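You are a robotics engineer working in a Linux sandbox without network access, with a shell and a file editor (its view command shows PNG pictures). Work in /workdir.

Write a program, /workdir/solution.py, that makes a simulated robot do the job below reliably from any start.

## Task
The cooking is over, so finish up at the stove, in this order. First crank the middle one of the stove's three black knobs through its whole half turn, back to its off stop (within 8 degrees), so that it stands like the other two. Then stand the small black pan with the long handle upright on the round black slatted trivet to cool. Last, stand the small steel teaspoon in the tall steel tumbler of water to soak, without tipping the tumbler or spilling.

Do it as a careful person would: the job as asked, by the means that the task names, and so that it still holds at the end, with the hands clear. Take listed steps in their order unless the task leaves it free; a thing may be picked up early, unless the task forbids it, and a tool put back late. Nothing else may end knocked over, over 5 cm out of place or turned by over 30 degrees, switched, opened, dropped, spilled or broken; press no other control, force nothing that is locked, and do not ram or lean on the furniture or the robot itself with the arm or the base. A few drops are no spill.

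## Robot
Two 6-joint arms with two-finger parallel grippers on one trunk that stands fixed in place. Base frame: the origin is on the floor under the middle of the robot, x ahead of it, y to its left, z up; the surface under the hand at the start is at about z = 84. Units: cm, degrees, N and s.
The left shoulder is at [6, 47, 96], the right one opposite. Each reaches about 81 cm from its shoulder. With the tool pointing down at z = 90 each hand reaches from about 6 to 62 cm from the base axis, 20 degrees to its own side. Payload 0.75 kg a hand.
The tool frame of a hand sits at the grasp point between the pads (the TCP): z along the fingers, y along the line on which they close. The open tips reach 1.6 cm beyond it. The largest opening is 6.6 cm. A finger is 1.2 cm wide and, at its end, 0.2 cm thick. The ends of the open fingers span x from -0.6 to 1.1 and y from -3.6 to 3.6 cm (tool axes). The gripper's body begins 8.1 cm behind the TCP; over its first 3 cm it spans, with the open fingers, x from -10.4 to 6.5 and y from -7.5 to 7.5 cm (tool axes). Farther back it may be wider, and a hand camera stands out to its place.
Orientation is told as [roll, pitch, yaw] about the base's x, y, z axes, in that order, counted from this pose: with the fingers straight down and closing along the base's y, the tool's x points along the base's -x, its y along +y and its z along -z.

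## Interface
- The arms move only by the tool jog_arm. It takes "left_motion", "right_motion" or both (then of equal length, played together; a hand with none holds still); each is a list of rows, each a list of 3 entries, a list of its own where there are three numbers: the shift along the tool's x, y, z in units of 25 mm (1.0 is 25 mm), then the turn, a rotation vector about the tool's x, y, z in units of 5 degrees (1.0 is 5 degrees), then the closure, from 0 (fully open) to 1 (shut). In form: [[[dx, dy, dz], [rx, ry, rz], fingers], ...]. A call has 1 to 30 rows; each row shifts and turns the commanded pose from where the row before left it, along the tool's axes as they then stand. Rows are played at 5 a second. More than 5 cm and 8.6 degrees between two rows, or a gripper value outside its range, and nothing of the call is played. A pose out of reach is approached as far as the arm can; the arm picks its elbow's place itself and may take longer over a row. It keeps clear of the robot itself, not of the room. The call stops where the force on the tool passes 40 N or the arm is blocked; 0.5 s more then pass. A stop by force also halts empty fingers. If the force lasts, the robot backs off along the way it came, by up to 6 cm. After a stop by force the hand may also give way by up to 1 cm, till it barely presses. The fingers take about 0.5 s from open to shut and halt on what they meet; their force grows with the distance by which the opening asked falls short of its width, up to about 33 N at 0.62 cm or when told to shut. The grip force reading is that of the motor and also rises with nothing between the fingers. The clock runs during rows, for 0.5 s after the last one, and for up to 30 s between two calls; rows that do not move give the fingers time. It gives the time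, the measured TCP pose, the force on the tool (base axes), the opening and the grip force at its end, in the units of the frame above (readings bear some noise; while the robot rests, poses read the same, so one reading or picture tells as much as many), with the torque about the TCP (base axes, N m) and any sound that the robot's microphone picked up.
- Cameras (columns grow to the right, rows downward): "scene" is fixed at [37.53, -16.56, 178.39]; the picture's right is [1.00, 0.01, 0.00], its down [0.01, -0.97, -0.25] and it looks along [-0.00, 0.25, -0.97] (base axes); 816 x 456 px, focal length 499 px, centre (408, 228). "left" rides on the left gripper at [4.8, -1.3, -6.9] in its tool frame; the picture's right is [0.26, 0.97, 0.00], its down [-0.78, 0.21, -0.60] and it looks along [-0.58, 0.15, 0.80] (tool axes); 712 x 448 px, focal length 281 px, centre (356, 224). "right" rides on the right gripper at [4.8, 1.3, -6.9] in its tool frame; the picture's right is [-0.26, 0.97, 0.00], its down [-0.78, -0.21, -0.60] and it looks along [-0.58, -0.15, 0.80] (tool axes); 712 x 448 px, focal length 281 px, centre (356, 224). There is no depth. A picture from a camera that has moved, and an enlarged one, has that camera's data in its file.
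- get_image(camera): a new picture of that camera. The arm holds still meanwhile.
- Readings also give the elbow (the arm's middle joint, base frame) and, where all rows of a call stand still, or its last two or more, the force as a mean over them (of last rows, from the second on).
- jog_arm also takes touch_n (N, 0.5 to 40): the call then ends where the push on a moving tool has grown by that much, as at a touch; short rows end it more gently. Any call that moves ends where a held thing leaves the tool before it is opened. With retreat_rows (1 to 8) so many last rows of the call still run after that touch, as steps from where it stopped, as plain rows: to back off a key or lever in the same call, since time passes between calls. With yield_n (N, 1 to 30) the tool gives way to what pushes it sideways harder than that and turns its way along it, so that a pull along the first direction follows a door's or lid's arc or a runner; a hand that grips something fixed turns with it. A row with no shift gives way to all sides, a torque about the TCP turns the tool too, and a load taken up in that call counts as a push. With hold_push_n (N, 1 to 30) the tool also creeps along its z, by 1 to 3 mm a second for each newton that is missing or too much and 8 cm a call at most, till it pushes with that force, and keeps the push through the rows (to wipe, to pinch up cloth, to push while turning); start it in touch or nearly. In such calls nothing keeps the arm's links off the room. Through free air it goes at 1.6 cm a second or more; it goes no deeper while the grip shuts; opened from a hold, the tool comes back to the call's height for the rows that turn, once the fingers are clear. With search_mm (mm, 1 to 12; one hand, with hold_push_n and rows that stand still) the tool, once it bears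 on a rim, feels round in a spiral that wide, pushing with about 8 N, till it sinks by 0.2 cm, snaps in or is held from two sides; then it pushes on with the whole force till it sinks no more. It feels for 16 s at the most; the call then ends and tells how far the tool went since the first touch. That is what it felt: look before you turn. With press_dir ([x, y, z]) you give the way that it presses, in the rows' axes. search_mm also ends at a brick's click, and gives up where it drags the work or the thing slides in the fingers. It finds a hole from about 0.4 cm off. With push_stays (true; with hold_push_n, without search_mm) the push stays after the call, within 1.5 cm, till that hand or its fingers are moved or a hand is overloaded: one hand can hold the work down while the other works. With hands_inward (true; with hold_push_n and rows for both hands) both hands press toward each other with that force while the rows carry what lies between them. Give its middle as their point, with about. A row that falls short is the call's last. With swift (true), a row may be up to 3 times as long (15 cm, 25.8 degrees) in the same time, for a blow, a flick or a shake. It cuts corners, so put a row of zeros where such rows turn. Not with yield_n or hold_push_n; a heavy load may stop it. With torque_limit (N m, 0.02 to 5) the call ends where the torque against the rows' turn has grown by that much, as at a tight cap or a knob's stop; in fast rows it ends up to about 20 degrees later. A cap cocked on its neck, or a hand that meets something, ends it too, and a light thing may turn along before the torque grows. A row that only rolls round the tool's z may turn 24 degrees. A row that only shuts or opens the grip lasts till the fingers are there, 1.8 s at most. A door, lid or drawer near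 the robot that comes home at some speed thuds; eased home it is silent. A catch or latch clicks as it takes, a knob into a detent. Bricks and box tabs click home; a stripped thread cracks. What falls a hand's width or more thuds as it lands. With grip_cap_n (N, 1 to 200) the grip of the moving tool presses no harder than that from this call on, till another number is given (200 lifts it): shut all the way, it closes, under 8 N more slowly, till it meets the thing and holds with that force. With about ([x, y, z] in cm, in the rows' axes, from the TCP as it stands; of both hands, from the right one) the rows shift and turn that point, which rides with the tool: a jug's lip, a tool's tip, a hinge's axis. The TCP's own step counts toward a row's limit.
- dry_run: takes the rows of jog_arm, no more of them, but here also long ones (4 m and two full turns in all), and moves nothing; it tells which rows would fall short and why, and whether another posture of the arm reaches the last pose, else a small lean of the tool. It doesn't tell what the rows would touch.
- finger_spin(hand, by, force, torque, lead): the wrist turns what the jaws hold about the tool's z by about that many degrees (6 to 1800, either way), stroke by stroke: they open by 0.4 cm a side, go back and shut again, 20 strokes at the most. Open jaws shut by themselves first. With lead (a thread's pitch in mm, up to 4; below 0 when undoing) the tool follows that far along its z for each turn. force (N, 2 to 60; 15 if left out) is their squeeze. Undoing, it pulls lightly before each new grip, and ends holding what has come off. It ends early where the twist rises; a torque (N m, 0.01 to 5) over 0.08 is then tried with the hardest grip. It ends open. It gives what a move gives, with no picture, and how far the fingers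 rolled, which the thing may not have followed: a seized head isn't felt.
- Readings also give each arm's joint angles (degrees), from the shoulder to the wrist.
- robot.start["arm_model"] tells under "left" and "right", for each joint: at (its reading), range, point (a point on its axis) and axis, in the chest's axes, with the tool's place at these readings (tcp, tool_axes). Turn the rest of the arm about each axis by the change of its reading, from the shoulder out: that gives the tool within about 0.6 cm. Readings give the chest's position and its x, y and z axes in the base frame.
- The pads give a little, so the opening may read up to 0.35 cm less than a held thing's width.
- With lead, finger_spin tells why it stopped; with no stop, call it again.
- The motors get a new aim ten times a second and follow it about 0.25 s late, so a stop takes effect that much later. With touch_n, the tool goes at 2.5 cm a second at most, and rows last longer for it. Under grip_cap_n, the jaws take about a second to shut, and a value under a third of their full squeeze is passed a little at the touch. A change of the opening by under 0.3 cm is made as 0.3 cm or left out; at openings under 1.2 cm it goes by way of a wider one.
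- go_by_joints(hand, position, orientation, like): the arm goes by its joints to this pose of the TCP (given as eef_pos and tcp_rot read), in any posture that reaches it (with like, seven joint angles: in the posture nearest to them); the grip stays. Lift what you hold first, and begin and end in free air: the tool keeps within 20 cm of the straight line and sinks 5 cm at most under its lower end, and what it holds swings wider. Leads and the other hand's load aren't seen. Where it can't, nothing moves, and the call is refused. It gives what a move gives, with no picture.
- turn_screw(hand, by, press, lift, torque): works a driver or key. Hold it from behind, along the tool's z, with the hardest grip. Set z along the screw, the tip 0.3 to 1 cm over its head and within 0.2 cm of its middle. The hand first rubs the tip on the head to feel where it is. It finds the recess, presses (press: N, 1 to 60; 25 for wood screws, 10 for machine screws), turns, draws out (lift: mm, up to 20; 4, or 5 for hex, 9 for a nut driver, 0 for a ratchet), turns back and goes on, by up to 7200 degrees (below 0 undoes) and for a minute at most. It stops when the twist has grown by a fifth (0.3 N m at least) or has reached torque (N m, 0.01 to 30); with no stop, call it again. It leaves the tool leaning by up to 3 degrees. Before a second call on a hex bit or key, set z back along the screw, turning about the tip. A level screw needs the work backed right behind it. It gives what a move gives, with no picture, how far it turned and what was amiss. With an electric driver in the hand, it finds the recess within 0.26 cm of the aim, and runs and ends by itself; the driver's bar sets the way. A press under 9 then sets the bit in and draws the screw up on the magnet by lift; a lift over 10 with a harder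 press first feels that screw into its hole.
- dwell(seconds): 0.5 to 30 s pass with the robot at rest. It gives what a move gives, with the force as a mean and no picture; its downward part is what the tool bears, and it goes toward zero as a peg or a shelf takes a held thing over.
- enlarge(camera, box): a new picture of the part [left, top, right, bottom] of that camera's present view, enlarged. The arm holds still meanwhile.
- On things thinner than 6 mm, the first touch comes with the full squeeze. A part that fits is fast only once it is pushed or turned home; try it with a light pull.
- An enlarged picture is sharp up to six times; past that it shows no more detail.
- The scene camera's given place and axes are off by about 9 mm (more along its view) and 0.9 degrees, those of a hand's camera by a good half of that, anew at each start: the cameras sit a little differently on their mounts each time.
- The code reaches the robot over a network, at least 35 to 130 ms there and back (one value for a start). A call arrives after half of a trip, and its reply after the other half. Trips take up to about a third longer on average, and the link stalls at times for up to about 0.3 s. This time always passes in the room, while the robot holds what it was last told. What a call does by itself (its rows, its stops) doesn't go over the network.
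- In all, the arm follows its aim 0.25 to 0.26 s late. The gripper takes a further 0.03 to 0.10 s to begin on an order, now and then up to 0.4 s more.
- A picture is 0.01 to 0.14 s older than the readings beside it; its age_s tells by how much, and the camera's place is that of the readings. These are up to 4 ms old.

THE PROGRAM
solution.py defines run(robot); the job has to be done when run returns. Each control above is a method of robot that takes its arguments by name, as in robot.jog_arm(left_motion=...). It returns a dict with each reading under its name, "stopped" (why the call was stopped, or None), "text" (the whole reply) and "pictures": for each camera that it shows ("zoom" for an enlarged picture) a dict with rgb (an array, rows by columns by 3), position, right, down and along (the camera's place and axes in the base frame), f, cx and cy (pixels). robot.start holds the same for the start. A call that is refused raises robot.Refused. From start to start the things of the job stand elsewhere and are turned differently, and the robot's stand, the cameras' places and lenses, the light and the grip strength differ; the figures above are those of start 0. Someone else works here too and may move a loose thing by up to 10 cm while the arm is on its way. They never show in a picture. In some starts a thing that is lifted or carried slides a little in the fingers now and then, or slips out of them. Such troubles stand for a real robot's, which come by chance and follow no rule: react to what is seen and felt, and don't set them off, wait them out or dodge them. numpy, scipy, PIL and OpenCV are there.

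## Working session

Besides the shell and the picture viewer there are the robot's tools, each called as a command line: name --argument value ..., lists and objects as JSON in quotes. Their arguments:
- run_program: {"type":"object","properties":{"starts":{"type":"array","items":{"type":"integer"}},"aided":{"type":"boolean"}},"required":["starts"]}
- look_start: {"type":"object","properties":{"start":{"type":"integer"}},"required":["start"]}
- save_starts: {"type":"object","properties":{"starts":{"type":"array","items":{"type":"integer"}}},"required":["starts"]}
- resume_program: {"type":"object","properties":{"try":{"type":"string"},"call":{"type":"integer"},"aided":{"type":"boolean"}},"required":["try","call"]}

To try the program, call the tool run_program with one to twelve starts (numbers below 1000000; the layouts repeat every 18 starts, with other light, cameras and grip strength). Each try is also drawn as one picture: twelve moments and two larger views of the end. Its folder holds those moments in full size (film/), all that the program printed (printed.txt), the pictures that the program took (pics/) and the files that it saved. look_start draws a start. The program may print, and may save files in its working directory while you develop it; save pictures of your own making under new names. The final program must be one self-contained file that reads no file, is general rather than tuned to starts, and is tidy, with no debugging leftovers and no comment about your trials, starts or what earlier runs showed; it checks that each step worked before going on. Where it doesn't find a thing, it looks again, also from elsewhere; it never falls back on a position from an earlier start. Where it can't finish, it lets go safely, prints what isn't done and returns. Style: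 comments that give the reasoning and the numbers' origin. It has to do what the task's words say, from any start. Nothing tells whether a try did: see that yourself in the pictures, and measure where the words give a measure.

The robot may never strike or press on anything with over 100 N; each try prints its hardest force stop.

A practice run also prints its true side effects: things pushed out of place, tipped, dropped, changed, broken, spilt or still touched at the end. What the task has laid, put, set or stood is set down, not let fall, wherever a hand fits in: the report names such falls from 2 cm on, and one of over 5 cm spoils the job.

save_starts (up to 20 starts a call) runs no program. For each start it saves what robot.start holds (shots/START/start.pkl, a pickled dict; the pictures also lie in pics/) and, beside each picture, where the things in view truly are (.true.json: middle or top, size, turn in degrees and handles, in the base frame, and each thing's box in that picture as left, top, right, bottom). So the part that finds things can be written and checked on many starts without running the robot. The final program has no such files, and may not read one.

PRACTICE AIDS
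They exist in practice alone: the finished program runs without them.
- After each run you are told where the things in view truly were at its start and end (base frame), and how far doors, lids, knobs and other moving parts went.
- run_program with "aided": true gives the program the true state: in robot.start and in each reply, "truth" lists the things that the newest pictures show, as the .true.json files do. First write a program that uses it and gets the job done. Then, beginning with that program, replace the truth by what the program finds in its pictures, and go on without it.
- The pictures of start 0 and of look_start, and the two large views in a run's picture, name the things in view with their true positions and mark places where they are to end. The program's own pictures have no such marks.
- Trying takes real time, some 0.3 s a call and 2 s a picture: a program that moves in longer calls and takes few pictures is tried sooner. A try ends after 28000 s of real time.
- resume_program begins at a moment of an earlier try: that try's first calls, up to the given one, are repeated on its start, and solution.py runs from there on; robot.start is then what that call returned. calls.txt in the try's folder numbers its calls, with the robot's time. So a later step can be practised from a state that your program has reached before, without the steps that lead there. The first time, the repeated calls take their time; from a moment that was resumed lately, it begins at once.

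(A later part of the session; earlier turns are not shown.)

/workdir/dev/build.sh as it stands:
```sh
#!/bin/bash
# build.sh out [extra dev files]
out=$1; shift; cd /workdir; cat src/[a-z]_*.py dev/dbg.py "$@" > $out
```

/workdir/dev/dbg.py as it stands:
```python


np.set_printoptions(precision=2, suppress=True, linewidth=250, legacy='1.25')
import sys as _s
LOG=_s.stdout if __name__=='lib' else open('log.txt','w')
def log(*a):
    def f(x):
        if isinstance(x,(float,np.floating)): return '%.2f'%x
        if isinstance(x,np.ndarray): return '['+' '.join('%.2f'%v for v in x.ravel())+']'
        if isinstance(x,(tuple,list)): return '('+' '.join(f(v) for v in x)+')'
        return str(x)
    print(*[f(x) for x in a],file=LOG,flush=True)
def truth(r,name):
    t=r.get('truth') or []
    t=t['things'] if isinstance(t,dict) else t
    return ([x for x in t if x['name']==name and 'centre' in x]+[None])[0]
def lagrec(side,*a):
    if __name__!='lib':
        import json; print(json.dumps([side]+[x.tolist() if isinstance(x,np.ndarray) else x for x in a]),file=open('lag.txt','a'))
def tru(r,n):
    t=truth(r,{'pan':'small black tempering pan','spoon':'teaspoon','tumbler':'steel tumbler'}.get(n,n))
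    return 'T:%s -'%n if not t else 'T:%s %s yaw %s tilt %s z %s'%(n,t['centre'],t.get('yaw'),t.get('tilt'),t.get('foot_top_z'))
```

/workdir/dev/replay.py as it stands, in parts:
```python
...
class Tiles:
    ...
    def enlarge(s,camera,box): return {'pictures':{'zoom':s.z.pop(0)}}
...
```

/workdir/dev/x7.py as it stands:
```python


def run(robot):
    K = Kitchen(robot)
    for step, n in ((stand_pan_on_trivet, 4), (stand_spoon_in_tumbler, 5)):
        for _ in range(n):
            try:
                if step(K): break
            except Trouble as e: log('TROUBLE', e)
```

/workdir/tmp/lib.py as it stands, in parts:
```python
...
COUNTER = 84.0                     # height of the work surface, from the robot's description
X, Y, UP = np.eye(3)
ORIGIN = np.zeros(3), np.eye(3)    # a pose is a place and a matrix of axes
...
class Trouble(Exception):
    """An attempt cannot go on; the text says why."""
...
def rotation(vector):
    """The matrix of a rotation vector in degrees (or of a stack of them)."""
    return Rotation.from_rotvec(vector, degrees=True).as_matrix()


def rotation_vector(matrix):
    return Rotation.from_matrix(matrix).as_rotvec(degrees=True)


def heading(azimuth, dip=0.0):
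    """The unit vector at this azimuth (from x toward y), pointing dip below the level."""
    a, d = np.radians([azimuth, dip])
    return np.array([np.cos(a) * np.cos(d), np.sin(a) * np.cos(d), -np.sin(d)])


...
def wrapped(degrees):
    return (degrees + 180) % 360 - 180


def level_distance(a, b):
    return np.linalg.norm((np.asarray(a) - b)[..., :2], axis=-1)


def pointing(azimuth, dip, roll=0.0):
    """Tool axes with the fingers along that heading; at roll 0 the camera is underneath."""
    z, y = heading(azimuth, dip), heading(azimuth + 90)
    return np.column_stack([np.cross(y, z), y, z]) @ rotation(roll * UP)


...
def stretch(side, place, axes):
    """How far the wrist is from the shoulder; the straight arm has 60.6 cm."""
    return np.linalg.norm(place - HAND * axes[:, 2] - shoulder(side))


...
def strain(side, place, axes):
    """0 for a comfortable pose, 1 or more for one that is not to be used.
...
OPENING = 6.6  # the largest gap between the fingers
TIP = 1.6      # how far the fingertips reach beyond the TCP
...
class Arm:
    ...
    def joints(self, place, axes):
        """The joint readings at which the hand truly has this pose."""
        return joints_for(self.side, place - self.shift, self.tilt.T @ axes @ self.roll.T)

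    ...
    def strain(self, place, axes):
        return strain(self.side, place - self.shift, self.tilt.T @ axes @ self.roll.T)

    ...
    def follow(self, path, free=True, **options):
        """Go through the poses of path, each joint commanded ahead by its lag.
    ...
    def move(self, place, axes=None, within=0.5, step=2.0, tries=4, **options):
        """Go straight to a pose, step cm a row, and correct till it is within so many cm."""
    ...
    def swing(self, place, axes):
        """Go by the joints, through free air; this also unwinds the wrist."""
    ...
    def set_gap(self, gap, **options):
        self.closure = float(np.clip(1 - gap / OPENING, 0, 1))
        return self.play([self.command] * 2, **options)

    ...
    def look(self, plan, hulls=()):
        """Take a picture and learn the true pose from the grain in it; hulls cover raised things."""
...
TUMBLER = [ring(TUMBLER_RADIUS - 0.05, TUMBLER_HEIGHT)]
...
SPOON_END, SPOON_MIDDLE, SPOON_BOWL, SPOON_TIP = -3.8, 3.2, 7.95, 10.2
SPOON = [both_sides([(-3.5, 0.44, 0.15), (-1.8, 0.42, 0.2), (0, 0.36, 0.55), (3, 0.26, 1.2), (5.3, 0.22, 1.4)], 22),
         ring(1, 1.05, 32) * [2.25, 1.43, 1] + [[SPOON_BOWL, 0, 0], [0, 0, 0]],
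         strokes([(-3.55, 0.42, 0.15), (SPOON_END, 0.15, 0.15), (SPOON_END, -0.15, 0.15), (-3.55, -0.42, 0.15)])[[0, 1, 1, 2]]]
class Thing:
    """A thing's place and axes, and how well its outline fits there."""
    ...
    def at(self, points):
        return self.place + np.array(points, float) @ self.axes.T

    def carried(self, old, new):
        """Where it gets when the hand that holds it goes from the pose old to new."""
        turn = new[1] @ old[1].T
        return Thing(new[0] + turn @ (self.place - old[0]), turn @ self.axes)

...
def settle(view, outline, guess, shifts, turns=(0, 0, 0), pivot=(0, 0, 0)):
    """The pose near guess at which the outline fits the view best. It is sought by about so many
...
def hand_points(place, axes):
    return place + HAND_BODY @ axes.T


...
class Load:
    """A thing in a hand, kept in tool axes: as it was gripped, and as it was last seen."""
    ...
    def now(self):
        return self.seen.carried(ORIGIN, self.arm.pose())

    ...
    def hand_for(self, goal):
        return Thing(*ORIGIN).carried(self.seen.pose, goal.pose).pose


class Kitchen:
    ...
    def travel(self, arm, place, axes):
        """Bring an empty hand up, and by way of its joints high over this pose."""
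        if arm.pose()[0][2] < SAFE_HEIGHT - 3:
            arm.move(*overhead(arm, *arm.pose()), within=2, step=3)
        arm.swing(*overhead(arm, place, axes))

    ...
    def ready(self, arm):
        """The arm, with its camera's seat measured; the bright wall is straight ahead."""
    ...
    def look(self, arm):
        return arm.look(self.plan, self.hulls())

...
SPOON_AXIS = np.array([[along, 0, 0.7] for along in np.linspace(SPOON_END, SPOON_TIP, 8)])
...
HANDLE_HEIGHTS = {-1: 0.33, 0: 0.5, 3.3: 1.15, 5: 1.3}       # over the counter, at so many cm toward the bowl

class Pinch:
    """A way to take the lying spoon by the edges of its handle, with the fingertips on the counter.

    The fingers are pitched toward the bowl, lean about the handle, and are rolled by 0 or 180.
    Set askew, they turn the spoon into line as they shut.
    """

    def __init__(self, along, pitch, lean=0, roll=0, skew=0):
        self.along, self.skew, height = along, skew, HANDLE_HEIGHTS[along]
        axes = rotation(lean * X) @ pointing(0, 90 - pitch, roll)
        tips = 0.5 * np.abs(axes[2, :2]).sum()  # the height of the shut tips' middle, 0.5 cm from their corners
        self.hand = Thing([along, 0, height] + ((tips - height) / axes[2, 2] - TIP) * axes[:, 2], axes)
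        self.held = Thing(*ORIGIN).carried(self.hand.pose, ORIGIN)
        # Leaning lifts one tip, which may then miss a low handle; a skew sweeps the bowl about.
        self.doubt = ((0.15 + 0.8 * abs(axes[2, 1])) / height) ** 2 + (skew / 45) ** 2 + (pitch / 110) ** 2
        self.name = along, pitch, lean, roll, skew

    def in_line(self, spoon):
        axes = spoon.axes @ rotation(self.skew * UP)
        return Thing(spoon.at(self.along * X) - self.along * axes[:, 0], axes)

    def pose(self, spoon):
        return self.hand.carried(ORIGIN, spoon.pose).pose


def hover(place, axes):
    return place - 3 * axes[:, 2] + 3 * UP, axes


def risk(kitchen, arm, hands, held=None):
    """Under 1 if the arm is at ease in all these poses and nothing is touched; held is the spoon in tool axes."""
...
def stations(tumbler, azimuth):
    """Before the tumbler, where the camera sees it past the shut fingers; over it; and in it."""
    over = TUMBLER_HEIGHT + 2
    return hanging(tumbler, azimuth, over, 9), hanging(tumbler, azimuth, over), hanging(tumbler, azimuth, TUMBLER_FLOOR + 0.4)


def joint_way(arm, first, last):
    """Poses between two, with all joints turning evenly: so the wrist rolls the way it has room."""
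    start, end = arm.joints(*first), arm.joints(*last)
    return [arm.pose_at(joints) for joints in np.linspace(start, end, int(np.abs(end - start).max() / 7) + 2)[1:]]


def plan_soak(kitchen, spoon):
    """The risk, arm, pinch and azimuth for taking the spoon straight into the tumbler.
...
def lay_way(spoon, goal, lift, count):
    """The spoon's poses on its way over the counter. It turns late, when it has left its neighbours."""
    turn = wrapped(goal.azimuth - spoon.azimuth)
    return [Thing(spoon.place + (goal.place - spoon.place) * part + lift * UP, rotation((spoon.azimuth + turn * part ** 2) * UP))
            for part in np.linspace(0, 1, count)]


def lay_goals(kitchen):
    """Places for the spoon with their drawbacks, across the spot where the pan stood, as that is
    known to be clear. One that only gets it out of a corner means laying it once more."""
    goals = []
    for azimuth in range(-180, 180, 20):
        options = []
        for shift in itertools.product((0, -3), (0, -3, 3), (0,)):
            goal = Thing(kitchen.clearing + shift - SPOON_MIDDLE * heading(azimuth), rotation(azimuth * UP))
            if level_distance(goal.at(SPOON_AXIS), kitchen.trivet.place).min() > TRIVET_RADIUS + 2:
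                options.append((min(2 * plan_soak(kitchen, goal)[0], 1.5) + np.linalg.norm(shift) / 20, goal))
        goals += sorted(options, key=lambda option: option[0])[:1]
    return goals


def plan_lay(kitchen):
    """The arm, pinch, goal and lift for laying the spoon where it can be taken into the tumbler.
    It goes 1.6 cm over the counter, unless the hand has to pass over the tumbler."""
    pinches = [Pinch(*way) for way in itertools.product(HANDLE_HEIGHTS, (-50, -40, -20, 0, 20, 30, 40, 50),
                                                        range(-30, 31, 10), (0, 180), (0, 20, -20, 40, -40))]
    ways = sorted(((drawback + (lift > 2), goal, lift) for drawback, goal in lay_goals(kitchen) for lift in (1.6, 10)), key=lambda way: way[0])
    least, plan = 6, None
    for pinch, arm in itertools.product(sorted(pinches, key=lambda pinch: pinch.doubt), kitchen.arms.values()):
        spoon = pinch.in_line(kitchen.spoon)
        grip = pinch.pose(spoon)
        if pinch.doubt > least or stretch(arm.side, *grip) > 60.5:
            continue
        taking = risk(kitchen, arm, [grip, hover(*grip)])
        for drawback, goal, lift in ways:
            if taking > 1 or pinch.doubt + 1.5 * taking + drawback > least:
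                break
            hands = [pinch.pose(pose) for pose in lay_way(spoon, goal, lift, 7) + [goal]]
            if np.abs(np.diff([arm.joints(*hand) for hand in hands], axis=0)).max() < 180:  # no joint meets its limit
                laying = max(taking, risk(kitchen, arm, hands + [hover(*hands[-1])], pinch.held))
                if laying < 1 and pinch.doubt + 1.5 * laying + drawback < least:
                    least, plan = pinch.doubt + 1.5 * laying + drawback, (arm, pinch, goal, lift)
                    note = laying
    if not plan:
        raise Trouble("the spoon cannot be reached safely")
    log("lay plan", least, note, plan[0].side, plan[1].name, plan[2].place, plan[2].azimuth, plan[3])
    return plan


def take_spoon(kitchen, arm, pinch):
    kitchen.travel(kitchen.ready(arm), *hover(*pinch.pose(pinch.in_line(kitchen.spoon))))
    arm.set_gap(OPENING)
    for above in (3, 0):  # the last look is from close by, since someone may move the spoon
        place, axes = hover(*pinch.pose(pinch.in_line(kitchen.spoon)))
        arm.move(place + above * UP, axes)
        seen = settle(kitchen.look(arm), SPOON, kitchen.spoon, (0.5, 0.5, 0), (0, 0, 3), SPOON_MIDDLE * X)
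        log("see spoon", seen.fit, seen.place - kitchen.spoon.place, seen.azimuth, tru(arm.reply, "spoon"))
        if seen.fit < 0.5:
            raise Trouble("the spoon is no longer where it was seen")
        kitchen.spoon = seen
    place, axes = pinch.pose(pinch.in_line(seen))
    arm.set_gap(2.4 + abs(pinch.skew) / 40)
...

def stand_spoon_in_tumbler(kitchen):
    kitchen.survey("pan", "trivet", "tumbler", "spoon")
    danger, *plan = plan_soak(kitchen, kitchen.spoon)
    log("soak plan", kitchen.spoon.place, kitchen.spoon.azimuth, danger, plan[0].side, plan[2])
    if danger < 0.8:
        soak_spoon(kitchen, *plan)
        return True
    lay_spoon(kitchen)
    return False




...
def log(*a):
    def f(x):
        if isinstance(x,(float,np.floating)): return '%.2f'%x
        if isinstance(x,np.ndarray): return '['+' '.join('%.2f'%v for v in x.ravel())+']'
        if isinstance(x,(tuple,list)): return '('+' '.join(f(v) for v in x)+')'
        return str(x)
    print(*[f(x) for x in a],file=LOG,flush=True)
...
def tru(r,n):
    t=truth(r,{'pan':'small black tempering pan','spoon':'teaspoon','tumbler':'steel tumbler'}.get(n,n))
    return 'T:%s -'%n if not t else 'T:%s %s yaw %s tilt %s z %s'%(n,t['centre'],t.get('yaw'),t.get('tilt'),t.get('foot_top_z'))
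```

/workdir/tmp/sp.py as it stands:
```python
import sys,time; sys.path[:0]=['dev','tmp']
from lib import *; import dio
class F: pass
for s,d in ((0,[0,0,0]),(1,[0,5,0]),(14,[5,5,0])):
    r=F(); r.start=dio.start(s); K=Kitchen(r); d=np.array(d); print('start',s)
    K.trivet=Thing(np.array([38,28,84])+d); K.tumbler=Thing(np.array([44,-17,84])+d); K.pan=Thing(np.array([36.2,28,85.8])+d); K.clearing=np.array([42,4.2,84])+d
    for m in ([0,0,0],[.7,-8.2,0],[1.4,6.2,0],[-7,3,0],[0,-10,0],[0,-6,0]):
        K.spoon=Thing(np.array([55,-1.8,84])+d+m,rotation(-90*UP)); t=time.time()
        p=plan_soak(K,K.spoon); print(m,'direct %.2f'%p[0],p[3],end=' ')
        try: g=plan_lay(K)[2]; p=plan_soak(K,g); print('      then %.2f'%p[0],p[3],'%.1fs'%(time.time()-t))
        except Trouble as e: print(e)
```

View /workdir/tmp/o.png

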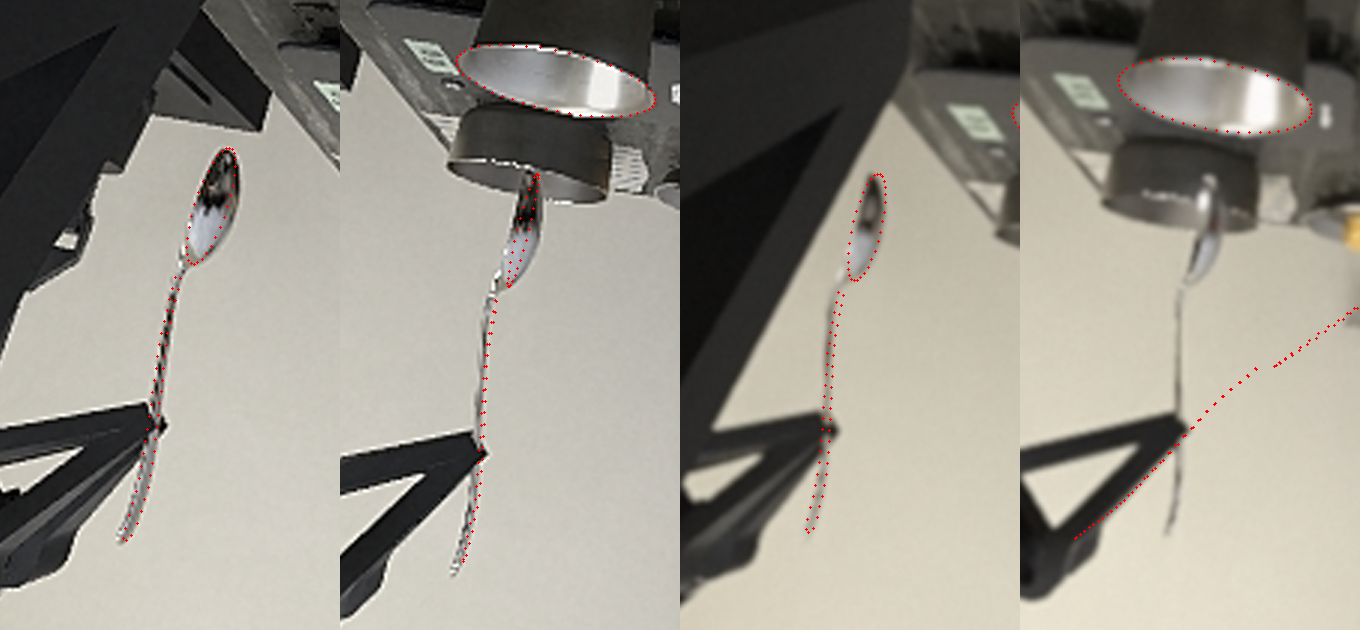

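```bash
cd /workdir && cp src/j_spoon.py tmp/j_spoon_v1.py && python - <<'EOF'
s=open('src/j_spoon.py').read()
a=s.index('class Pinch'); b=s.index('def hover')
s=s[:a]+'''class Pinch:
    """A way to take the lying spoon by the edges of its handle, with the fingertips on the counter.

    The fingers are pitched toward the bowl and rolled by 0 or 180. They have to shut in line with
    the handle, or they roll it over; so where the arm needs it, the handle is first swung round.
    """

    def __init__(self, along, pitch, roll=0, swing=0):
        self.along, self.swing, height = along, swing, HANDLE_HEIGHTS[along]
        axes = pointing(0, 90 - pitch, roll)
        tips = 0.5 * abs(axes[2, 0])  # the height of the tips' middle, 0.5 cm from their corners
        self.hand = Thing([along, 0, height] + ((tips - height) / axes[2, 2] - TIP) * axes[:, 2], axes)
        self.held = Thing(*ORIGIN).carried(self.hand.pose, ORIGIN)
        self.doubt = (0.25 / height) ** 2 + abs(swing) / 100 + (pitch / 110) ** 2  # a low handle may be missed
        self.name = along, pitch, roll, swing

    def swung(self, spoon, pivot=SPOON_BOWL):
        """The spoon after the swing. Pushed at its light handle, it turns on its bowl."""
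        axes = spoon.axes @ rotation(self.swing * UP)
        return Thing(spoon.at(pivot * X) - pivot * axes[:, 0], axes)

    def pose(self, spoon):
        return self.hand.carried(ORIGIN, spoon.pose).pose

    def astride(self, spoon):
        """The hand over the handle before the swing, already turned as it will be after it."""
        return self.pose(self.swung(spoon, self.along))


'''+s[b:]
a=s.index('def plan_lay'); 
s=s[:a]+'''def plan_lay(kitchen):
    """The arm, pinch, goal and lift for laying the spoon where it can be taken into the tumbler.
    It goes 1.6 cm over the counter, unless the hand has to pass over the tumbler."""
    pinches = [Pinch(*way) for way in itertools.product(HANDLE_HEIGHTS, (-50, -40, -20, 0, 20, 30, 40, 50), (0, 180), range(-45, 46, 15))]
    ways = sorted(((drawback + (lift > 2), goal, lift) for drawback, goal in lay_goals(kitchen) for lift in (1.6, 10)), key=lambda way: way[0])
    least, plan = 6, None
    for pinch, arm in itertools.product(sorted(pinches, key=lambda pinch: pinch.doubt), kitchen.arms.values()):
        spoon, first = pinch.swung(kitchen.spoon), pinch.astride(kitchen.spoon)
        if pinch.doubt > least or stretch(arm.side, *first) > 61.5:
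            continue
        taking = risk(kitchen, arm, [first, hover(*first), pinch.pose(spoon)])
        for drawback, goal, lift in ways:
            if taking > 1.1 or pinch.doubt + 1.5 * taking + drawback > least:
                break
            hands = [pinch.pose(pose) for pose in lay_way(spoon, goal, lift, 7) + [goal]]
            if np.abs(np.diff([arm.joints(*hand) for hand in hands], axis=0)).max() < 180:  # no joint meets its limit
                laying = max(taking, risk(kitchen, arm, hands + [hover(*hands[-1])], pinch.held))
                if laying < 1.1 and pinch.doubt + 1.5 * laying + drawback < least:
                    least, plan = pinch.doubt + 1.5 * laying + drawback, (arm, pinch, goal, lift)
                    note = laying
    if not plan:
        raise Trouble("the spoon cannot be reached safely")
    log("lay plan", least, note, plan[0].side, plan[1].name, plan[2].place, plan[2].azimuth, plan[3])
    return plan


def straddle(kitchen, arm, pose_for_spoon, gap):
    """Find the spoon from close by, and stand the fingertips on the counter beside its handle."""
    for above in (3, 0):  # the last look is the closest, since someone may move the spoon
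        place, axes = hover(*pose_for_spoon(kitchen.spoon))
        arm.move(place + above * UP, axes)
        arm.set_gap(OPENING)
        seen = settle(kitchen.look(arm), SPOON, kitchen.spoon, (0.5, 0.5, 0), (8, 0, 3), SPOON_AXIS[4])  # it rocks on its bowl
        log("see spoon", seen.fit, seen.place - kitchen.spoon.place, seen.azimuth, np.degrees(np.arcsin(seen.axes[2, 1])), tru(arm.reply, "spoon"))
        if seen.fit < 0.5:
            raise Trouble("the spoon is no longer where it was seen")
        kitchen.spoon = Thing([*seen.at(0.5 * UP)[:2], COUNTER], rotation(seen.azimuth * UP))
    place, axes = pose_for_spoon(kitchen.spoon)
    arm.set_gap(gap)
    arm.move(place + 1.8 * UP, axes, within=0.25, step=1)
    arm.move(place - 0.4 * UP, axes, step=0.4, tries=1, free=False)  # the soft arm rests on the counter with a few newtons


def take_spoon(kitchen, arm, pinch, least_gap):
    kitchen.travel(kitchen.ready(arm), *hover(*pinch.astride(kitchen.spoon)))
    if pinch.swing:
        straddle(kitchen, arm, pinch.astride, 3.6)
        kitchen.spoon = pinch.swung(kitchen.spoon)
        pushed = Thing(kitchen.spoon.at(-1.45 * np.sign(pinch.swing) * Y), kitchen.spoon.axes)  # half the gap, less half the handle
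        arm.move(*pinch.pose(pushed), step=0.5, tries=1, free=False)
        log("swung", arm.pose()[0] - pinch.pose(pushed)[0], tru(arm.reading, "spoon"))
        arm.move(pinch.pose(kitchen.spoon)[0] + 0.5 * UP, step=0.5, tries=1, free=False)
    straddle(kitchen, arm, pinch.pose, 2.4)
    arm.set_gap(1.3, grip_cap_n=200)
    arm.set_gap(0)
    log("spoon gripped", arm.gap, arm.pose()[0] - pinch.pose(kitchen.spoon)[0], tru(arm.reading, "spoon"))
    if not least_gap < arm.gap < 1.2:
        arm.set_gap(2.4)
        raise Trouble("the fingers did not get the spoon's handle as they should")


def put_spoon_down(arm, place, axes):
    arm.move(place - 0.2 * UP, axes, step=0.6, tries=1, free=False)
    log("laid", arm.gap, tru(arm.reading, "spoon"))
    arm.set_gap(2.4)
    arm.move(*hover(*arm.pose()), step=1, tries=1)
    log("left", tru(arm.reading, "spoon"))


def lay_spoon(kitchen):
    arm, pinch, goal, lift = plan_lay(kitchen)
    take_spoon(kitchen, arm, pinch, 0.08)  # for this it may lie on its side, 0.15 cm thick
    spoon = kitchen.spoon
    count = int(max(level_distance(spoon.place, goal.place) / 1.5, abs(wrapped(goal.azimuth - spoon.azimuth)) / 4)) + 2
    way = [pinch.pose(pose) for pose in lay_way(spoon, goal, lift, count)]
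    arm.move(*way[0], step=0.8)
    log("lifted", arm.gap, tru(arm.reading, "spoon"))
    arm.follow(way[1:])
    kitchen.look(arm)
    log("carried", arm.gap, tru(arm.reply, "spoon"))
    put_spoon_down(arm, *pinch.pose(goal))


def soak_spoon(kitchen, arm, pinch, azimuth):
    other = kitchen.ready(kitchen.arms["left"])
    take_spoon(kitchen, arm, pinch, 0.3)
    load = Load(arm, pinch.held.carried(ORIGIN, arm.pose()))
    kitchen.look(arm); log("DATA grip", tru(arm.reply, "spoon"))
    arm.move(*hover(*arm.pose()), step=0.8, tries=1)
    kitchen.look(arm); log("DATA lifted", arm.gap, load.now().at([3.2, 0, .7]), tru(arm.reply, "spoon"))
    arm.follow(joint_way(arm, arm.pose(), load.hand_for(stations(kitchen.tumbler, azimuth)[0])))
    view = kitchen.look(arm)
    seen = settle(view, TUMBLER, kitchen.tumbler, (0.6, 0.6, 0)); log("see tumbler", arm.gap, seen.fit, seen.place - kitchen.tumbler.place, tru(arm.reply, "spoon"))
    if seen.fit > 0.5: kitchen.tumbler = seen
    pose = kitchen.tumbler.place - 13 * heading(-62) + 18 * UP, pointing(-62, 40)
    kitchen.travel(other, *pose); other.move(*pose); other.set_gap(6.6); kitchen.look(other)
    for k in (1, 2):
        arm.move(*load.hand_for(stations(kitchen.tumbler, azimuth)[k]), within=0.3, step=1.0 if k < 2 else 0.7, tries=3 if k < 2 else 1, free=k < 2)
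        view = kitchen.look(arm)
        kitchen.look(other)
        log("DATA station", k, arm.gap, load.now().place, rotation_vector(load.now().axes), arm.pose()[0], rotation_vector(arm.pose()[1]), kitchen.tumbler.place, tru(other.reply, "spoon"), tru(other.reply, "tumbler"))
        kitchen.robot.enlarge(camera="left", box=[178, 100, 534, 324])
    arm.set_gap(3.5)
    place, axes = arm.pose()
    arm.move(place - 6 * axes[:, 2] + 2 * UP, step=0.8, tries=1)
    arm.set_gap(6.6); kitchen.look(arm); kitchen.look(other)
    log("DATA end", tru(other.reply, "spoon"), tru(other.reply, "tumbler"))


'''+s[s.index('def stand_spoon_in_tumbler'):]
open('src/j_spoon.py','w').write(s)
EOF
dev/build.sh tmp/lib.py; python tmp/sp.py 2>&1 | tail -45
cat > tmp/wc.py <<'EOF'
import sys,time; sys.path[:0]=['dev','tmp']
from lib import *
from scipy.spatial import cKDTree
for tp in ([44,-17,84],[49,-12,84],[44,-27,84],[52,-22,84]):
  T=Thing(tp); p=Pinch(0,42)
  for az in (0,30):
    H=np.vstack([hand_points(*p.pose(g)) for g in stations(T,az)])
    for wa,d,h,dip in ((-62,13,18,40),(-55,13,18,40),(-62,16,18,40),(-70,13,18,40),(-80,13,18,40)):
        pose=T.place-d*heading(wa)+h*UP,pointing(wa,dip); B=hand_points(*pose)
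        print(tp,az,wa,d,'strain %.2f'%strain('left',*pose),'holder %.2f'%max(strain('right',*p.pose(g)) for g in stations(T,az)),'clear %.1f'%cKDTree(H).query(B)[0].min(),'low %.1f'%(B[:,2].min()-84))
EOF
python tmp/wc.py
```

```text
start 0
[0, 0, 0] direct 2.00 0 lay plan 1.07 0.16 left (0 40 0 45) [38.80 4.20 84.00] 0.00 1.60
      then 0.00 0 1.1s
[0.7, -8.2, 0] direct 2.00 0 lay plan 2.59 1.01 left (-1 50 0 30) [38.99 3.11 84.00] 20.00 1.60
      then 0.00 0 1.4s
[1.4, 6.2, 0] direct 2.00 0 lay plan 0.71 0.05 left (3.30 40 0 45) [38.80 4.20 84.00] 0.00 1.60
      then 0.00 0 1.0s
[-7, 3, 0] direct 2.00 0 lay plan 0.42 0.00 left (3.30 30 0 30) [38.80 4.20 84.00] 0.00 1.60
      then 0.00 0 0.9s
[0, -10, 0] direct 2.00 0 lay plan 3.47 0.43 right (5 -40 180 15) [43.60 6.97 84.00] -120.00 10
      then 2.00 0 1.8s
[0, -6, 0] direct 2.00 0 lay plan 1.74 0.56 left (0 50 0 45) [38.80 4.20 84.00] 0.00 1.60
      then 0.00 0 0.9s
start 1
[0, 0, 0] direct 2.00 0 lay plan 0.63 0.00 left (3.30 40 0 45) [39.55 7.14 84.00] 40.00 1.60
      then 0.00 0 0.8s
[0.7, -8.2, 0] direct 2.00 0 lay plan 2.16 0.77 left (-1 40 0 30) [38.99 8.11 84.00] 20.00 1.60
      then 0.00 0 1.1s
[1.4, 6.2, 0] direct 2.00 0 lay plan 0.61 0.09 left (0 30 0 15) [38.99 8.11 84.00] 20.00 1.60
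      then 0.00 0 0.8s
[-7, 3, 0] direct 2.00 0 lay plan 0.12 0.00 left (3.30 30 0 0) [38.99 8.11 84.00] 20.00 1.60
      then 0.00 0 0.7s
[0, -10, 0] direct 2.00 0 lay plan 3.00 0.93 left (0 50 0 15) [38.99 8.11 84.00] 20.00 10
      then 0.00 0 1.6s
[0, -6, 0] direct 2.00 0 lay plan 1.34 0.12 left (-1 40 0 45) [38.99 8.11 84.00] 20.00 1.60
      then 0.00 0 0.8s
start 14
[0, 0, 0] direct 2.00 0 lay plan 1.39 0.27 left (0 40 0 45) [43.99 5.11 84.00] 20.00 1.60
      then 0.00 0 0.7s
[0.7, -8.2, 0] direct 2.00 0 lay plan 2.64 1.04 left (-1 50 0 30) [44.55 7.14 84.00] 40.00 1.60
      then 0.00 0 0.7s
[1.4, 6.2, 0] direct 2.00 0 lay plan 1.18 0.27 left (3.30 40 0 45) [43.99 5.11 84.00] 20.00 1.60
      then 0.00 0 0.8s
[-7, 3, 0] direct 2.00 0 lay plan 0.48 0.01 left (5 40 0 15) [43.99 5.11 84.00] 20.00 1.60
      then 0.00 0 0.8s
[0, -10, 0] direct 2.00 0 the spoon cannot be reached safely
[0, -6, 0] direct 2.00 0 lay plan 1.98 0.72 left (0 50 0 45) [44.55 7.14 84.00] 40.00 1.60
      then 0.00 0 0.7s
[44, -17, 84] 0 -62 13 strain 0.00 holder 0.00 clear 2.4 low 18.2
[44, -17, 84] 0 -55 13 strain 0.00 holder 0.00 clear 1.8 low 18.2
[44, -17, 84] 0 -62 16 strain 0.03 holder 0.00 clear 5.2 low 18.2
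[44, -17, 84] 0 -70 13 strain 0.00 holder 0.00 clear 3.4 low 18.2
[44, -17, 84] 0 -80 13 strain 0.00 holder 0.00 clear 4.8 low 18.2
[44, -17, 84] 30 -62 13 strain 0.00 holder 0.87 clear 6.3 low 18.2
[44, -17, 84] 30 -55 13 strain 0.00 holder 0.87 clear 5.4 low 18.2
[44, -17, 84] 30 -62 16 strain 0.03 holder 0.87 clear 8.9 low 18.2
[44, -17, 84] 30 -70 13 strain 0.00 holder 0.87 clear 7.5 low 18.2
[44, -17, 84] 30 -80 13 strain 0.00 holder 0.87 clear 9.0 low 18.2
[49, -12, 84] 0 -62 13 strain 0.00 holder 0.00 clear 2.4 low 18.2
[49, -12, 84] 0 -55 13 strain 0.00 holder 0.00 clear 1.8 low 18.2
[49, -12, 84] 0 -62 16 strain 0.00 holder 0.00 clear 5.2 low 18.2
[49, -12, 84] 0 -70 13 strain 0.00 holder 0.00 clear 3.4 low 18.2
[49, -12, 84] 0 -80 13 strain 0.00 holder 0.00 clear 4.8 low 18.2
[49, -12, 84] 30 -62 13 strain 0.00 holder 0.94 clear 6.3 low 18.2
[49, -12, 84] 30 -55 13 strain 0.00 holder 0.94 clear 5.4 low 18.2
[49, -12, 84] 30 -62 16 strain 0.00 holder 0.94 clear 8.9 low 18.2
[49, -12, 84] 30 -70 13 strain 0.00 holder 0.94 clear 7.5 low 18.2
[49, -12, 84] 30 -80 13 strain 0.00 holder 0.94 clear 9.0 low 18.2
[44, -27, 84] 0 -62 13 strain 0.75 holder 0.00 clear 2.4 low 18.2
[44, -27, 84] 0 -55 13 strain 0.85 holder 0.00 clear 1.8 low 18.2
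[44, -27, 84] 0 -62 16 strain 0.05 holder 0.00 clear 5.2 low 18.2
[44, -27, 84] 0 -70 13 strain 0.83 holder 0.00 clear 3.4 low 18.2
[44, -27, 84] 0 -80 13 strain 1.20 holder 0.00 clear 4.8 low 18.2
[44, -27, 84] 30 -62 13 strain 0.75 holder 2.43 clear 6.3 low 18.2
[44, -27, 84] 30 -55 13 strain 0.85 holder 2.43 clear 5.4 low 18.2
[44, -27, 84] 30 -62 16 strain 0.05 holder 2.43 clear 8.9 low 18.2
[44, -27, 84] 30 -70 13 strain 0.83 holder 2.43 clear 7.5 low 18.2
[44, -27, 84] 30 -80 13 strain 1.20 holder 2.43 clear 9.0 low 18.2
[52, -22, 84] 0 -62 13 strain 0.74 holder 0.00 clear 2.4 low 18.2
[52, -22, 84] 0 -55 13 strain 0.70 holder 0.00 clear 1.8 low 18.2
[52, -22, 84] 0 -62 16 strain 0.04 holder 0.00 clear 5.2 low 18.2
[52, -22, 84] 0 -70 13 strain 0.98 holder 0.00 clear 3.4 low 18.2
[52, -22, 84] 0 -80 13 strain 1.53 holder 0.00 clear 4.8 low 18.2
[52, -22, 84] 30 -62 13 strain 0.74 holder 2.72 clear 6.3 low 18.2
[52, -22, 84] 30 -55 13 strain 0.70 holder 2.72 clear 5.4 low 18.2
[52, -22, 84] 30 -62 16 strain 0.04 holder 2.72 clear 8.9 low 18.2
[52, -22, 84] 30 -70 13 strain 0.98 holder 2.72 clear 7.5 low 18.2
[52, -22, 84] 30 -80 13 strain 1.53 holder 2.72 clear 9.0 low 18.2
```

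```bash
cd /workdir && python - <<'EOF'
s=open('src/j_spoon.py').read()
s=s.replace("""                options.append((min(2 * plan_soak(kitchen, goal)[0], 1.5) + np.linalg.norm(shift) / 20, goal))""",
"""                danger = max(plan_soak(kitchen, Thing(goal.place, rotation((azimuth + off) * UP)))[0] for off in (-12, 12))  # it may shift
                options.append((min(2 * danger, 1.5) + np.linalg.norm(shift) / 20, goal))""")
s=s.replace("- 13 * heading(-62)","- 16 * heading(-62)")
open('src/j_spoon.py','w').write(s)
EOF
dev/build.sh tmp/lib.py; python tmp/sp.py 2>&1 | head -8; dev/build.sh solution.py dev/x7.py
```

```text
start 0
[0, 0, 0] direct 2.00 0 lay plan 1.07 0.16 left (0 40 0 45) [38.99 3.11 84.00] 20.00 1.60
      then 0.00 0 1.6s
[0.7, -8.2, 0] direct 2.00 0 lay plan 2.59 1.01 left (-1 50 0 30) [38.99 3.11 84.00] 20.00 1.60
      then 0.00 0 1.9s
[1.4, 6.2, 0] direct 2.00 0 lay plan 0.71 0.05 left (3.30 40 0 45) [38.99 3.11 84.00] 20.00 1.60
      then 0.00 0 1.6s
[-7, 3, 0] direct 2.00 0 lay plan 0.42 0.00 left (3.30 30 0 30) [38.99 3.11 84.00] 20.00 1.60
```

run_program --starts '[1,3,0,10]' --aided true

```text
start 1: the program ran to its end; ended at 219 s after 141 calls; force stops 0; side effects: none; picture: runs/023_start1/film.png
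truly, at the start (base frame, cm): middle gas knob middle [72.7, 17.4, 88.9], turned to 180.0 degrees (shut 0.0, open 180.0); small black tempering pan middle [42.0, 3.2, 87.3], turned -90.0 degrees; trivet top [38.0, 33.0, 85.8], turned -90.0 degrees; teaspoon middle [55.0, 0.0, 84.7], turned -90.0 degrees; trivet middle [38.0, 33.0, 84.9], turned -90.0 degrees; steel tumbler middle [44.0, -12.0, 89.2], turned -90.0 degrees; lighter plunger middle [60.1, 1.4, 85.0], slid to -0.0 (shut 0.0, open 1.4); left gas knob middle [72.7, 28.3, 88.9], turned to -0.0 degrees (shut 0.0, open 180.0); kitchen scale middle [40.0, -37.0, 84.9], turned -86.0 degrees; steel gas lighter middle [68.0, -0.5, 84.9], turned 166.0 degrees; right gas knob middle [72.7, 6.2, 88.9], turned to -0.0 degrees (shut 0.0, open 180.0); kitchen scale tare button middle [31.8, -43.1, 85.9], slid to -0.0 (shut 0.0, open 0.2); pot tongs handle middle [66.0, 45.9, 85.3], turned to -6.0 degrees (shut -6.0, open 35.0); steel pot tongs middle [63.6, 47.2, 85.6], turned 151.0 degrees
truly, at the end (base frame, cm): middle gas knob middle [72.7, 17.4, 88.9], turned to 180.0 degrees (shut 0.0, open 180.0); small black tempering pan middle [41.8, 32.2, 89.1], turned -1.0 degrees; trivet top [38.0, 33.0, 85.8], turned -90.0 degrees; teaspoon middle [40.3, 6.9, 84.7], turned 42.0 degrees; tumbler top [44.0, -12.0, 84.4], turned -90.0 degrees; steel tumbler middle [44.0, -12.0, 89.2], turned -90.0 degrees; lighter plunger middle [60.1, 1.4, 85.0], slid to -0.0 (shut 0.0, open 1.4); kitchen scale middle [40.0, -37.0, 84.9], turned -86.0 degrees; trivet middle [38.0, 33.0, 84.9], turned -90.0 degrees; steel gas lighter middle [68.0, -0.5, 84.9], turned 166.0 degrees; kitchen scale tare button middle [31.8, -43.1,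 85.9], slid to -0.0 (shut 0.0, open 0.2); tall steel besan tin lid middle [65.0, -35.0, 96.5], turned -90.0 degrees; tall steel besan tin middle [65.0, -35.0, 90.5], turned -90.0 degrees; right gas knob middle [72.7, 6.2, 88.9], turned to -0.0 degrees (shut 0.0, open 180.0)
truly, parts that move: middle gas knob turns from 0 (shut) to 180 (open) degrees: 180 at the start, 180 to 180 on the way, 180 at the end; lighter plunger slides from 0 (shut) to 14 (open) mm: -0 at the start, -0 to -0 on the way, -0 at the end; left gas knob turns from 0 (shut) to 180 (open) degrees: -0 at the start, -0 to -0 on the way, -0 at the end; right gas knob turns from 0 (shut) to 180 (open) degrees: -0 at the start, -0 to -0 on the way, -0 at the end; kitchen scale tare button slides from 0 (shut) to 2 (open) mm: -0 at the start, -0 to -0 on the way, -0 at the end; pot tongs handle turns from -6 (shut) to 35 (open) degrees: -6 at the start, -6 to -6 on the way, -6 at the end; left cupboard door turns from 0 (shut) to 108 (open) degrees: 0 at the start, 0 to 0 on the way, 0 at the end

start 3: the program ran to its end; ended at 204 s after 131 calls; force stops 0; side effects: none; picture: runs/023_start3/film.png
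truly, at the start (base frame, cm): middle gas knob middle [72.7, 12.4, 88.9], turned to 180.0 degrees (shut 0.0, open 180.0); small black tempering pan middle [42.0, -1.7, 87.3], turned -90.0 degrees; trivet top [38.0, 28.0, 85.8], turned -90.0 degrees; teaspoon middle [55.0, -5.0, 84.7], turned -90.0 degrees; tumbler top [44.0, -17.0, 84.4], turned -90.0 degrees; steel tumbler middle [44.0, -17.0, 89.2], turned -90.0 degrees; trivet middle [38.0, 28.0, 84.9], turned -90.0 degrees; lighter plunger middle [60.1, -3.6, 85.0], slid to -0.0 (shut 0.0, open 1.4); steel gas lighter middle [68.0, -5.5, 84.9], turned 166.0 degrees; kitchen scale middle [40.0, -42.0, 84.9], turned -86.0 degrees; right gas knob middle [72.7, 1.2, 88.9], turned to -0.0 degrees (shut 0.0, open 180.0); kitchen scale tare button middle [31.8, -48.1, 85.9], slid to -0.0 (shut 0.0, open 0.2); tall steel besan tin lid middle [65.0, -40.0, 96.5], turned -90.0 degrees
truly, at the end (base frame, cm): middle gas knob middle [72.7, 12.4, 88.9], turned to 180.0 degrees (shut 0.0, open 180.0); small black tempering pan middle [41.0, 29.3, 89.1], turned 2.0 degrees; trivet top [38.0, 28.0, 85.8], turned -90.0 degrees; teaspoon middle [44.0, -15.2, 90.8], turned -71.0 degrees; tumbler top [44.0, -17.0, 84.4], turned -90.0 degrees; steel tumbler middle [44.0, -17.0, 89.2], turned -90.0 degrees; lighter plunger middle [60.1, -3.6, 85.0], slid to -0.0 (shut 0.0, open 1.4); kitchen scale middle [40.0, -42.0, 84.9], turned -86.0 degrees; steel gas lighter middle [68.0, -5.5, 84.9], turned 166.0 degrees; trivet middle [38.0, 28.0, 84.9], turned -90.0 degrees; tall steel besan tin lid middle [65.0, -40.0, 96.5], turned -90.0 degrees; kitchen scale tare button middle [31.8, -48.1, 85.9], slid to -0.0 (shut 0.0, open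 0.2); tall steel besan tin middle [65.0, -40.0, 90.5], turned -90.0 degrees; right gas knob middle [72.7, 1.2, 88.9], turned to -0.0 degrees (shut 0.0, open 180.0); short steel ghee tin lid middle [61.0, -55.0, 92.0], turned -90.0 degrees
truly, parts that move: middle gas knob turns from 0 (shut) to 180 (open) degrees: 180 at the start, 180 to 180 on the way, 180 at the end; lighter plunger slides from 0 (shut) to 14 (open) mm: -0 at the start, -0 to -0 on the way, -0 at the end; right gas knob turns from 0 (shut) to 180 (open) degrees: -0 at the start, -0 to -0 on the way, -0 at the end; kitchen scale tare button slides from 0 (shut) to 2 (open) mm: -0 at the start, -0 to -0 on the way, -0 at the end; left gas knob turns from 0 (shut) to 180 (open) degrees: -0 at the start, -0 to -0 on the way, -0 at the end; pot tongs handle turns from -6 (shut) to 35 (open) degrees: -6 at the start, -6 to -6 on the way, -6 at the end

start 0: the program ran to its end; ended at 235 s after 153 calls; force stops 0; side effects: none; picture: runs/023_start0/film.png
truly, at the start (base frame, cm): middle gas knob middle [72.7, 12.4, 88.9], turned to 180.0 degrees (shut 0.0, open 180.0); small black tempering pan middle [42.0, -1.7, 87.3], turned -90.0 degrees; trivet top [38.0, 28.0, 85.8], turned -90.0 degrees; teaspoon middle [55.0, -5.0, 84.7], turned -90.0 degrees; steel tumbler middle [44.0, -17.0, 89.2], turned -90.0 degrees; trivet middle [38.0, 28.0, 84.9], turned -90.0 degrees; lighter plunger middle [60.1, -3.6, 85.0], slid to -0.0 (shut 0.0, open 1.4); kitchen scale middle [40.0, -42.0, 84.9], turned -86.0 degrees; steel gas lighter middle [68.0, -5.5, 84.9], turned 166.0 degrees; left gas knob middle [72.7, 23.3, 88.9], turned to -0.0 degrees (shut 0.0, open 180.0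); pot tongs handle middle [66.0, 40.9, 85.3], turned to -6.0 degrees (shut -6.0, open 35.0); steel pot tongs middle [63.6, 42.2, 85.6], turned 151.0 degrees; tall steel besan tin lid middle [65.0, -40.0, 96.5], turned -90.0 degrees; tall steel besan tin middle [65.0, -40.0, 90.5], turned -90.0 degrees; right gas knob middle [72.7, 1.2, 88.9], turned to -0.0 degrees (shut 0.0, open 180.0)
truly, at the end (base frame, cm): middle gas knob middle [72.7, 12.4, 88.9], turned to 180.0 degrees (shut 0.0, open 180.0); small black tempering pan middle [41.6, 27.5, 89.1], turned 1.0 degrees; trivet top [38.0, 28.0, 85.8], turned -90.0 degrees; teaspoon middle [46.2, -17.2, 91.2], turned 159.0 degrees; tumbler top [44.0, -17.0, 84.4], turned -90.0 degrees; steel tumbler middle [44.0, -17.0, 89.2], turned -90.0 degrees; lighter plunger middle [60.1, -3.6, 85.0], slid to -0.0 (shut 0.0, open 1.4); kitchen scale middle [40.0, -42.0, 84.9], turned -86.0 degrees; trivet middle [38.0, 28.0, 84.9], turned -90.0 degrees; steel gas lighter middle [68.0, -5.5, 84.9], turned 166.0 degrees; tall steel besan tin lid middle [65.0, -40.0, 96.5], turned -90.0 degrees; kitchen scale tare button middle [31.8, -48.1, 85.9], slid to -0.0 (shut 0.0, open 0.2); tall steel besan tin middle [65.0, -40.0, 90.5], turned -90.0 degrees; right gas knob middle [72.7, 1.2, 88.9], turned to -0.0 degrees (shut 0.0, open 180.0)
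truly, parts that move: middle gas knob turns from 0 (shut) to 180 (open) degrees: 180 at the start, 180 to 180 on the way, 180 at the end; lighter plunger slides from 0 (shut) to 14 (open) mm: -0 at the start, -0 to -0 on the way, -0 at the end; left gas knob turns from 0 (shut) to 180 (open) degrees: -0 at the start, -0 to -0 on the way, -0 at the end; pot tongs handle turns from -6 (shut) to 35 (open) degrees: -6 at the start, -6 to -6 on the way, -6 at the end; right gas knob turns from 0 (shut) to 180 (open) degrees: -0 at the start, -0 to -0 on the way, -0 at the end; kitchen scale tare button slides from 0 (shut) to 2 (open) mm: -0 at the start, -0 to -0 on the way, -0 at the end

start 10: the program ran to its end; ended at 205 s after 132 calls; force stops 0; side effects: none; picture: runs/023_start10/film.png
truly, at the start (base frame, cm): middle gas knob middle [72.7, 12.4, 88.9], turned to 180.0 degrees (shut 0.0, open 180.0); small black tempering pan middle [42.0, -1.7, 87.3], turned -90.0 degrees; trivet top [38.0, 28.0, 85.8], turned -90.0 degrees; teaspoon middle [55.0, -5.0, 84.7], turned -90.0 degrees; steel tumbler middle [44.0, -17.0, 89.2], turned -90.0 degrees; trivet middle [38.0, 28.0, 84.9], turned -90.0 degrees; kitchen scale middle [40.0, -42.0, 84.9], turned -86.0 degrees; lighter plunger middle [60.1, -3.6, 85.0], slid to -0.0 (shut 0.0, open 1.4); kitchen scale tare button middle [31.8, -48.1, 85.9], slid to -0.0 (shut 0.0, open 0.2); steel gas lighter middle [68.0, -5.5, 84.9], turned 166.0 degrees; tall steel besan tin lid middle [65.0, -40.0, 96.5], turned -90.0 degrees; tall steel besan tin middle [65.0, -40.0, 90.5], turned -90.0 degrees; right gas knob middle [72.7, 1.2, 88.9], turned to -0.0 degrees (shut 0.0, open 180.0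)
truly, at the end (base frame, cm): middle gas knob middle [72.7, 12.4, 88.9], turned to 180.0 degrees (shut 0.0, open 180.0); small black tempering pan middle [41.9, 27.4, 89.1], turned -3.0 degrees; trivet top [38.0, 28.0, 85.8], turned -90.0 degrees; teaspoon middle [44.5, -17.4, 91.4], turned -1.0 degrees; tumbler top [44.0, -17.0, 84.4], turned -90.0 degrees; steel tumbler middle [44.0, -17.0, 89.2], turned -90.0 degrees; lighter plunger middle [60.1, -3.6, 85.0], slid to -0.0 (shut 0.0, open 1.4); kitchen scale middle [40.0, -42.0, 84.9], turned -86.0 degrees; trivet middle [38.0, 28.0, 84.9], turned -90.0 degrees; kitchen scale tare button middle [31.8, -48.1, 85.9], slid to -0.0 (shut 0.0, open 0.2); tall steel besan tin lid middle [65.0, -40.0, 96.5], turned -90.0 degrees; steel gas lighter middle [68.0, -5.5, 84.9], turned 166.0 degrees; tall steel besan tin middle [65.0, -40.0, 90.5], turned -90.0 degrees; right gas knob middle [72.7, 1.2, 88.9], turned to -0.0 degrees (shut 0.0, open 180.0); short steel ghee tin lid middle [61.0, -55.0, 92.0], turned -90.0 degrees
truly, parts that move: middle gas knob turns from 0 (shut) to 180 (open) degrees: 180 at the start, 180 to 180 on the way, 180 at the end; lighter plunger slides from 0 (shut) to 14 (open) mm: -0 at the start, -0 to -0 on the way, -0 at the end; kitchen scale tare button slides from 0 (shut) to 2 (open) mm: -0 at the start, -0 to -0 on the way, -0 at the end; right gas knob turns from 0 (shut) to 180 (open) degrees: -0 at the start, -0 to -0 on the way, -0 at the end; left gas knob turns from 0 (shut) to 180 (open) degrees: -0 at the start, -0 to -0 on the way, -0 at the end; pot tongs handle turns from -6 (shut) to 35 (open) degrees: -6 at the start, -6 to -6 on the way, -6 at the end; top drawer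 slides from 0 (shut) to 475 (open) mm: 0 at the start, 0 to 0 on the way, 0 at the end
```

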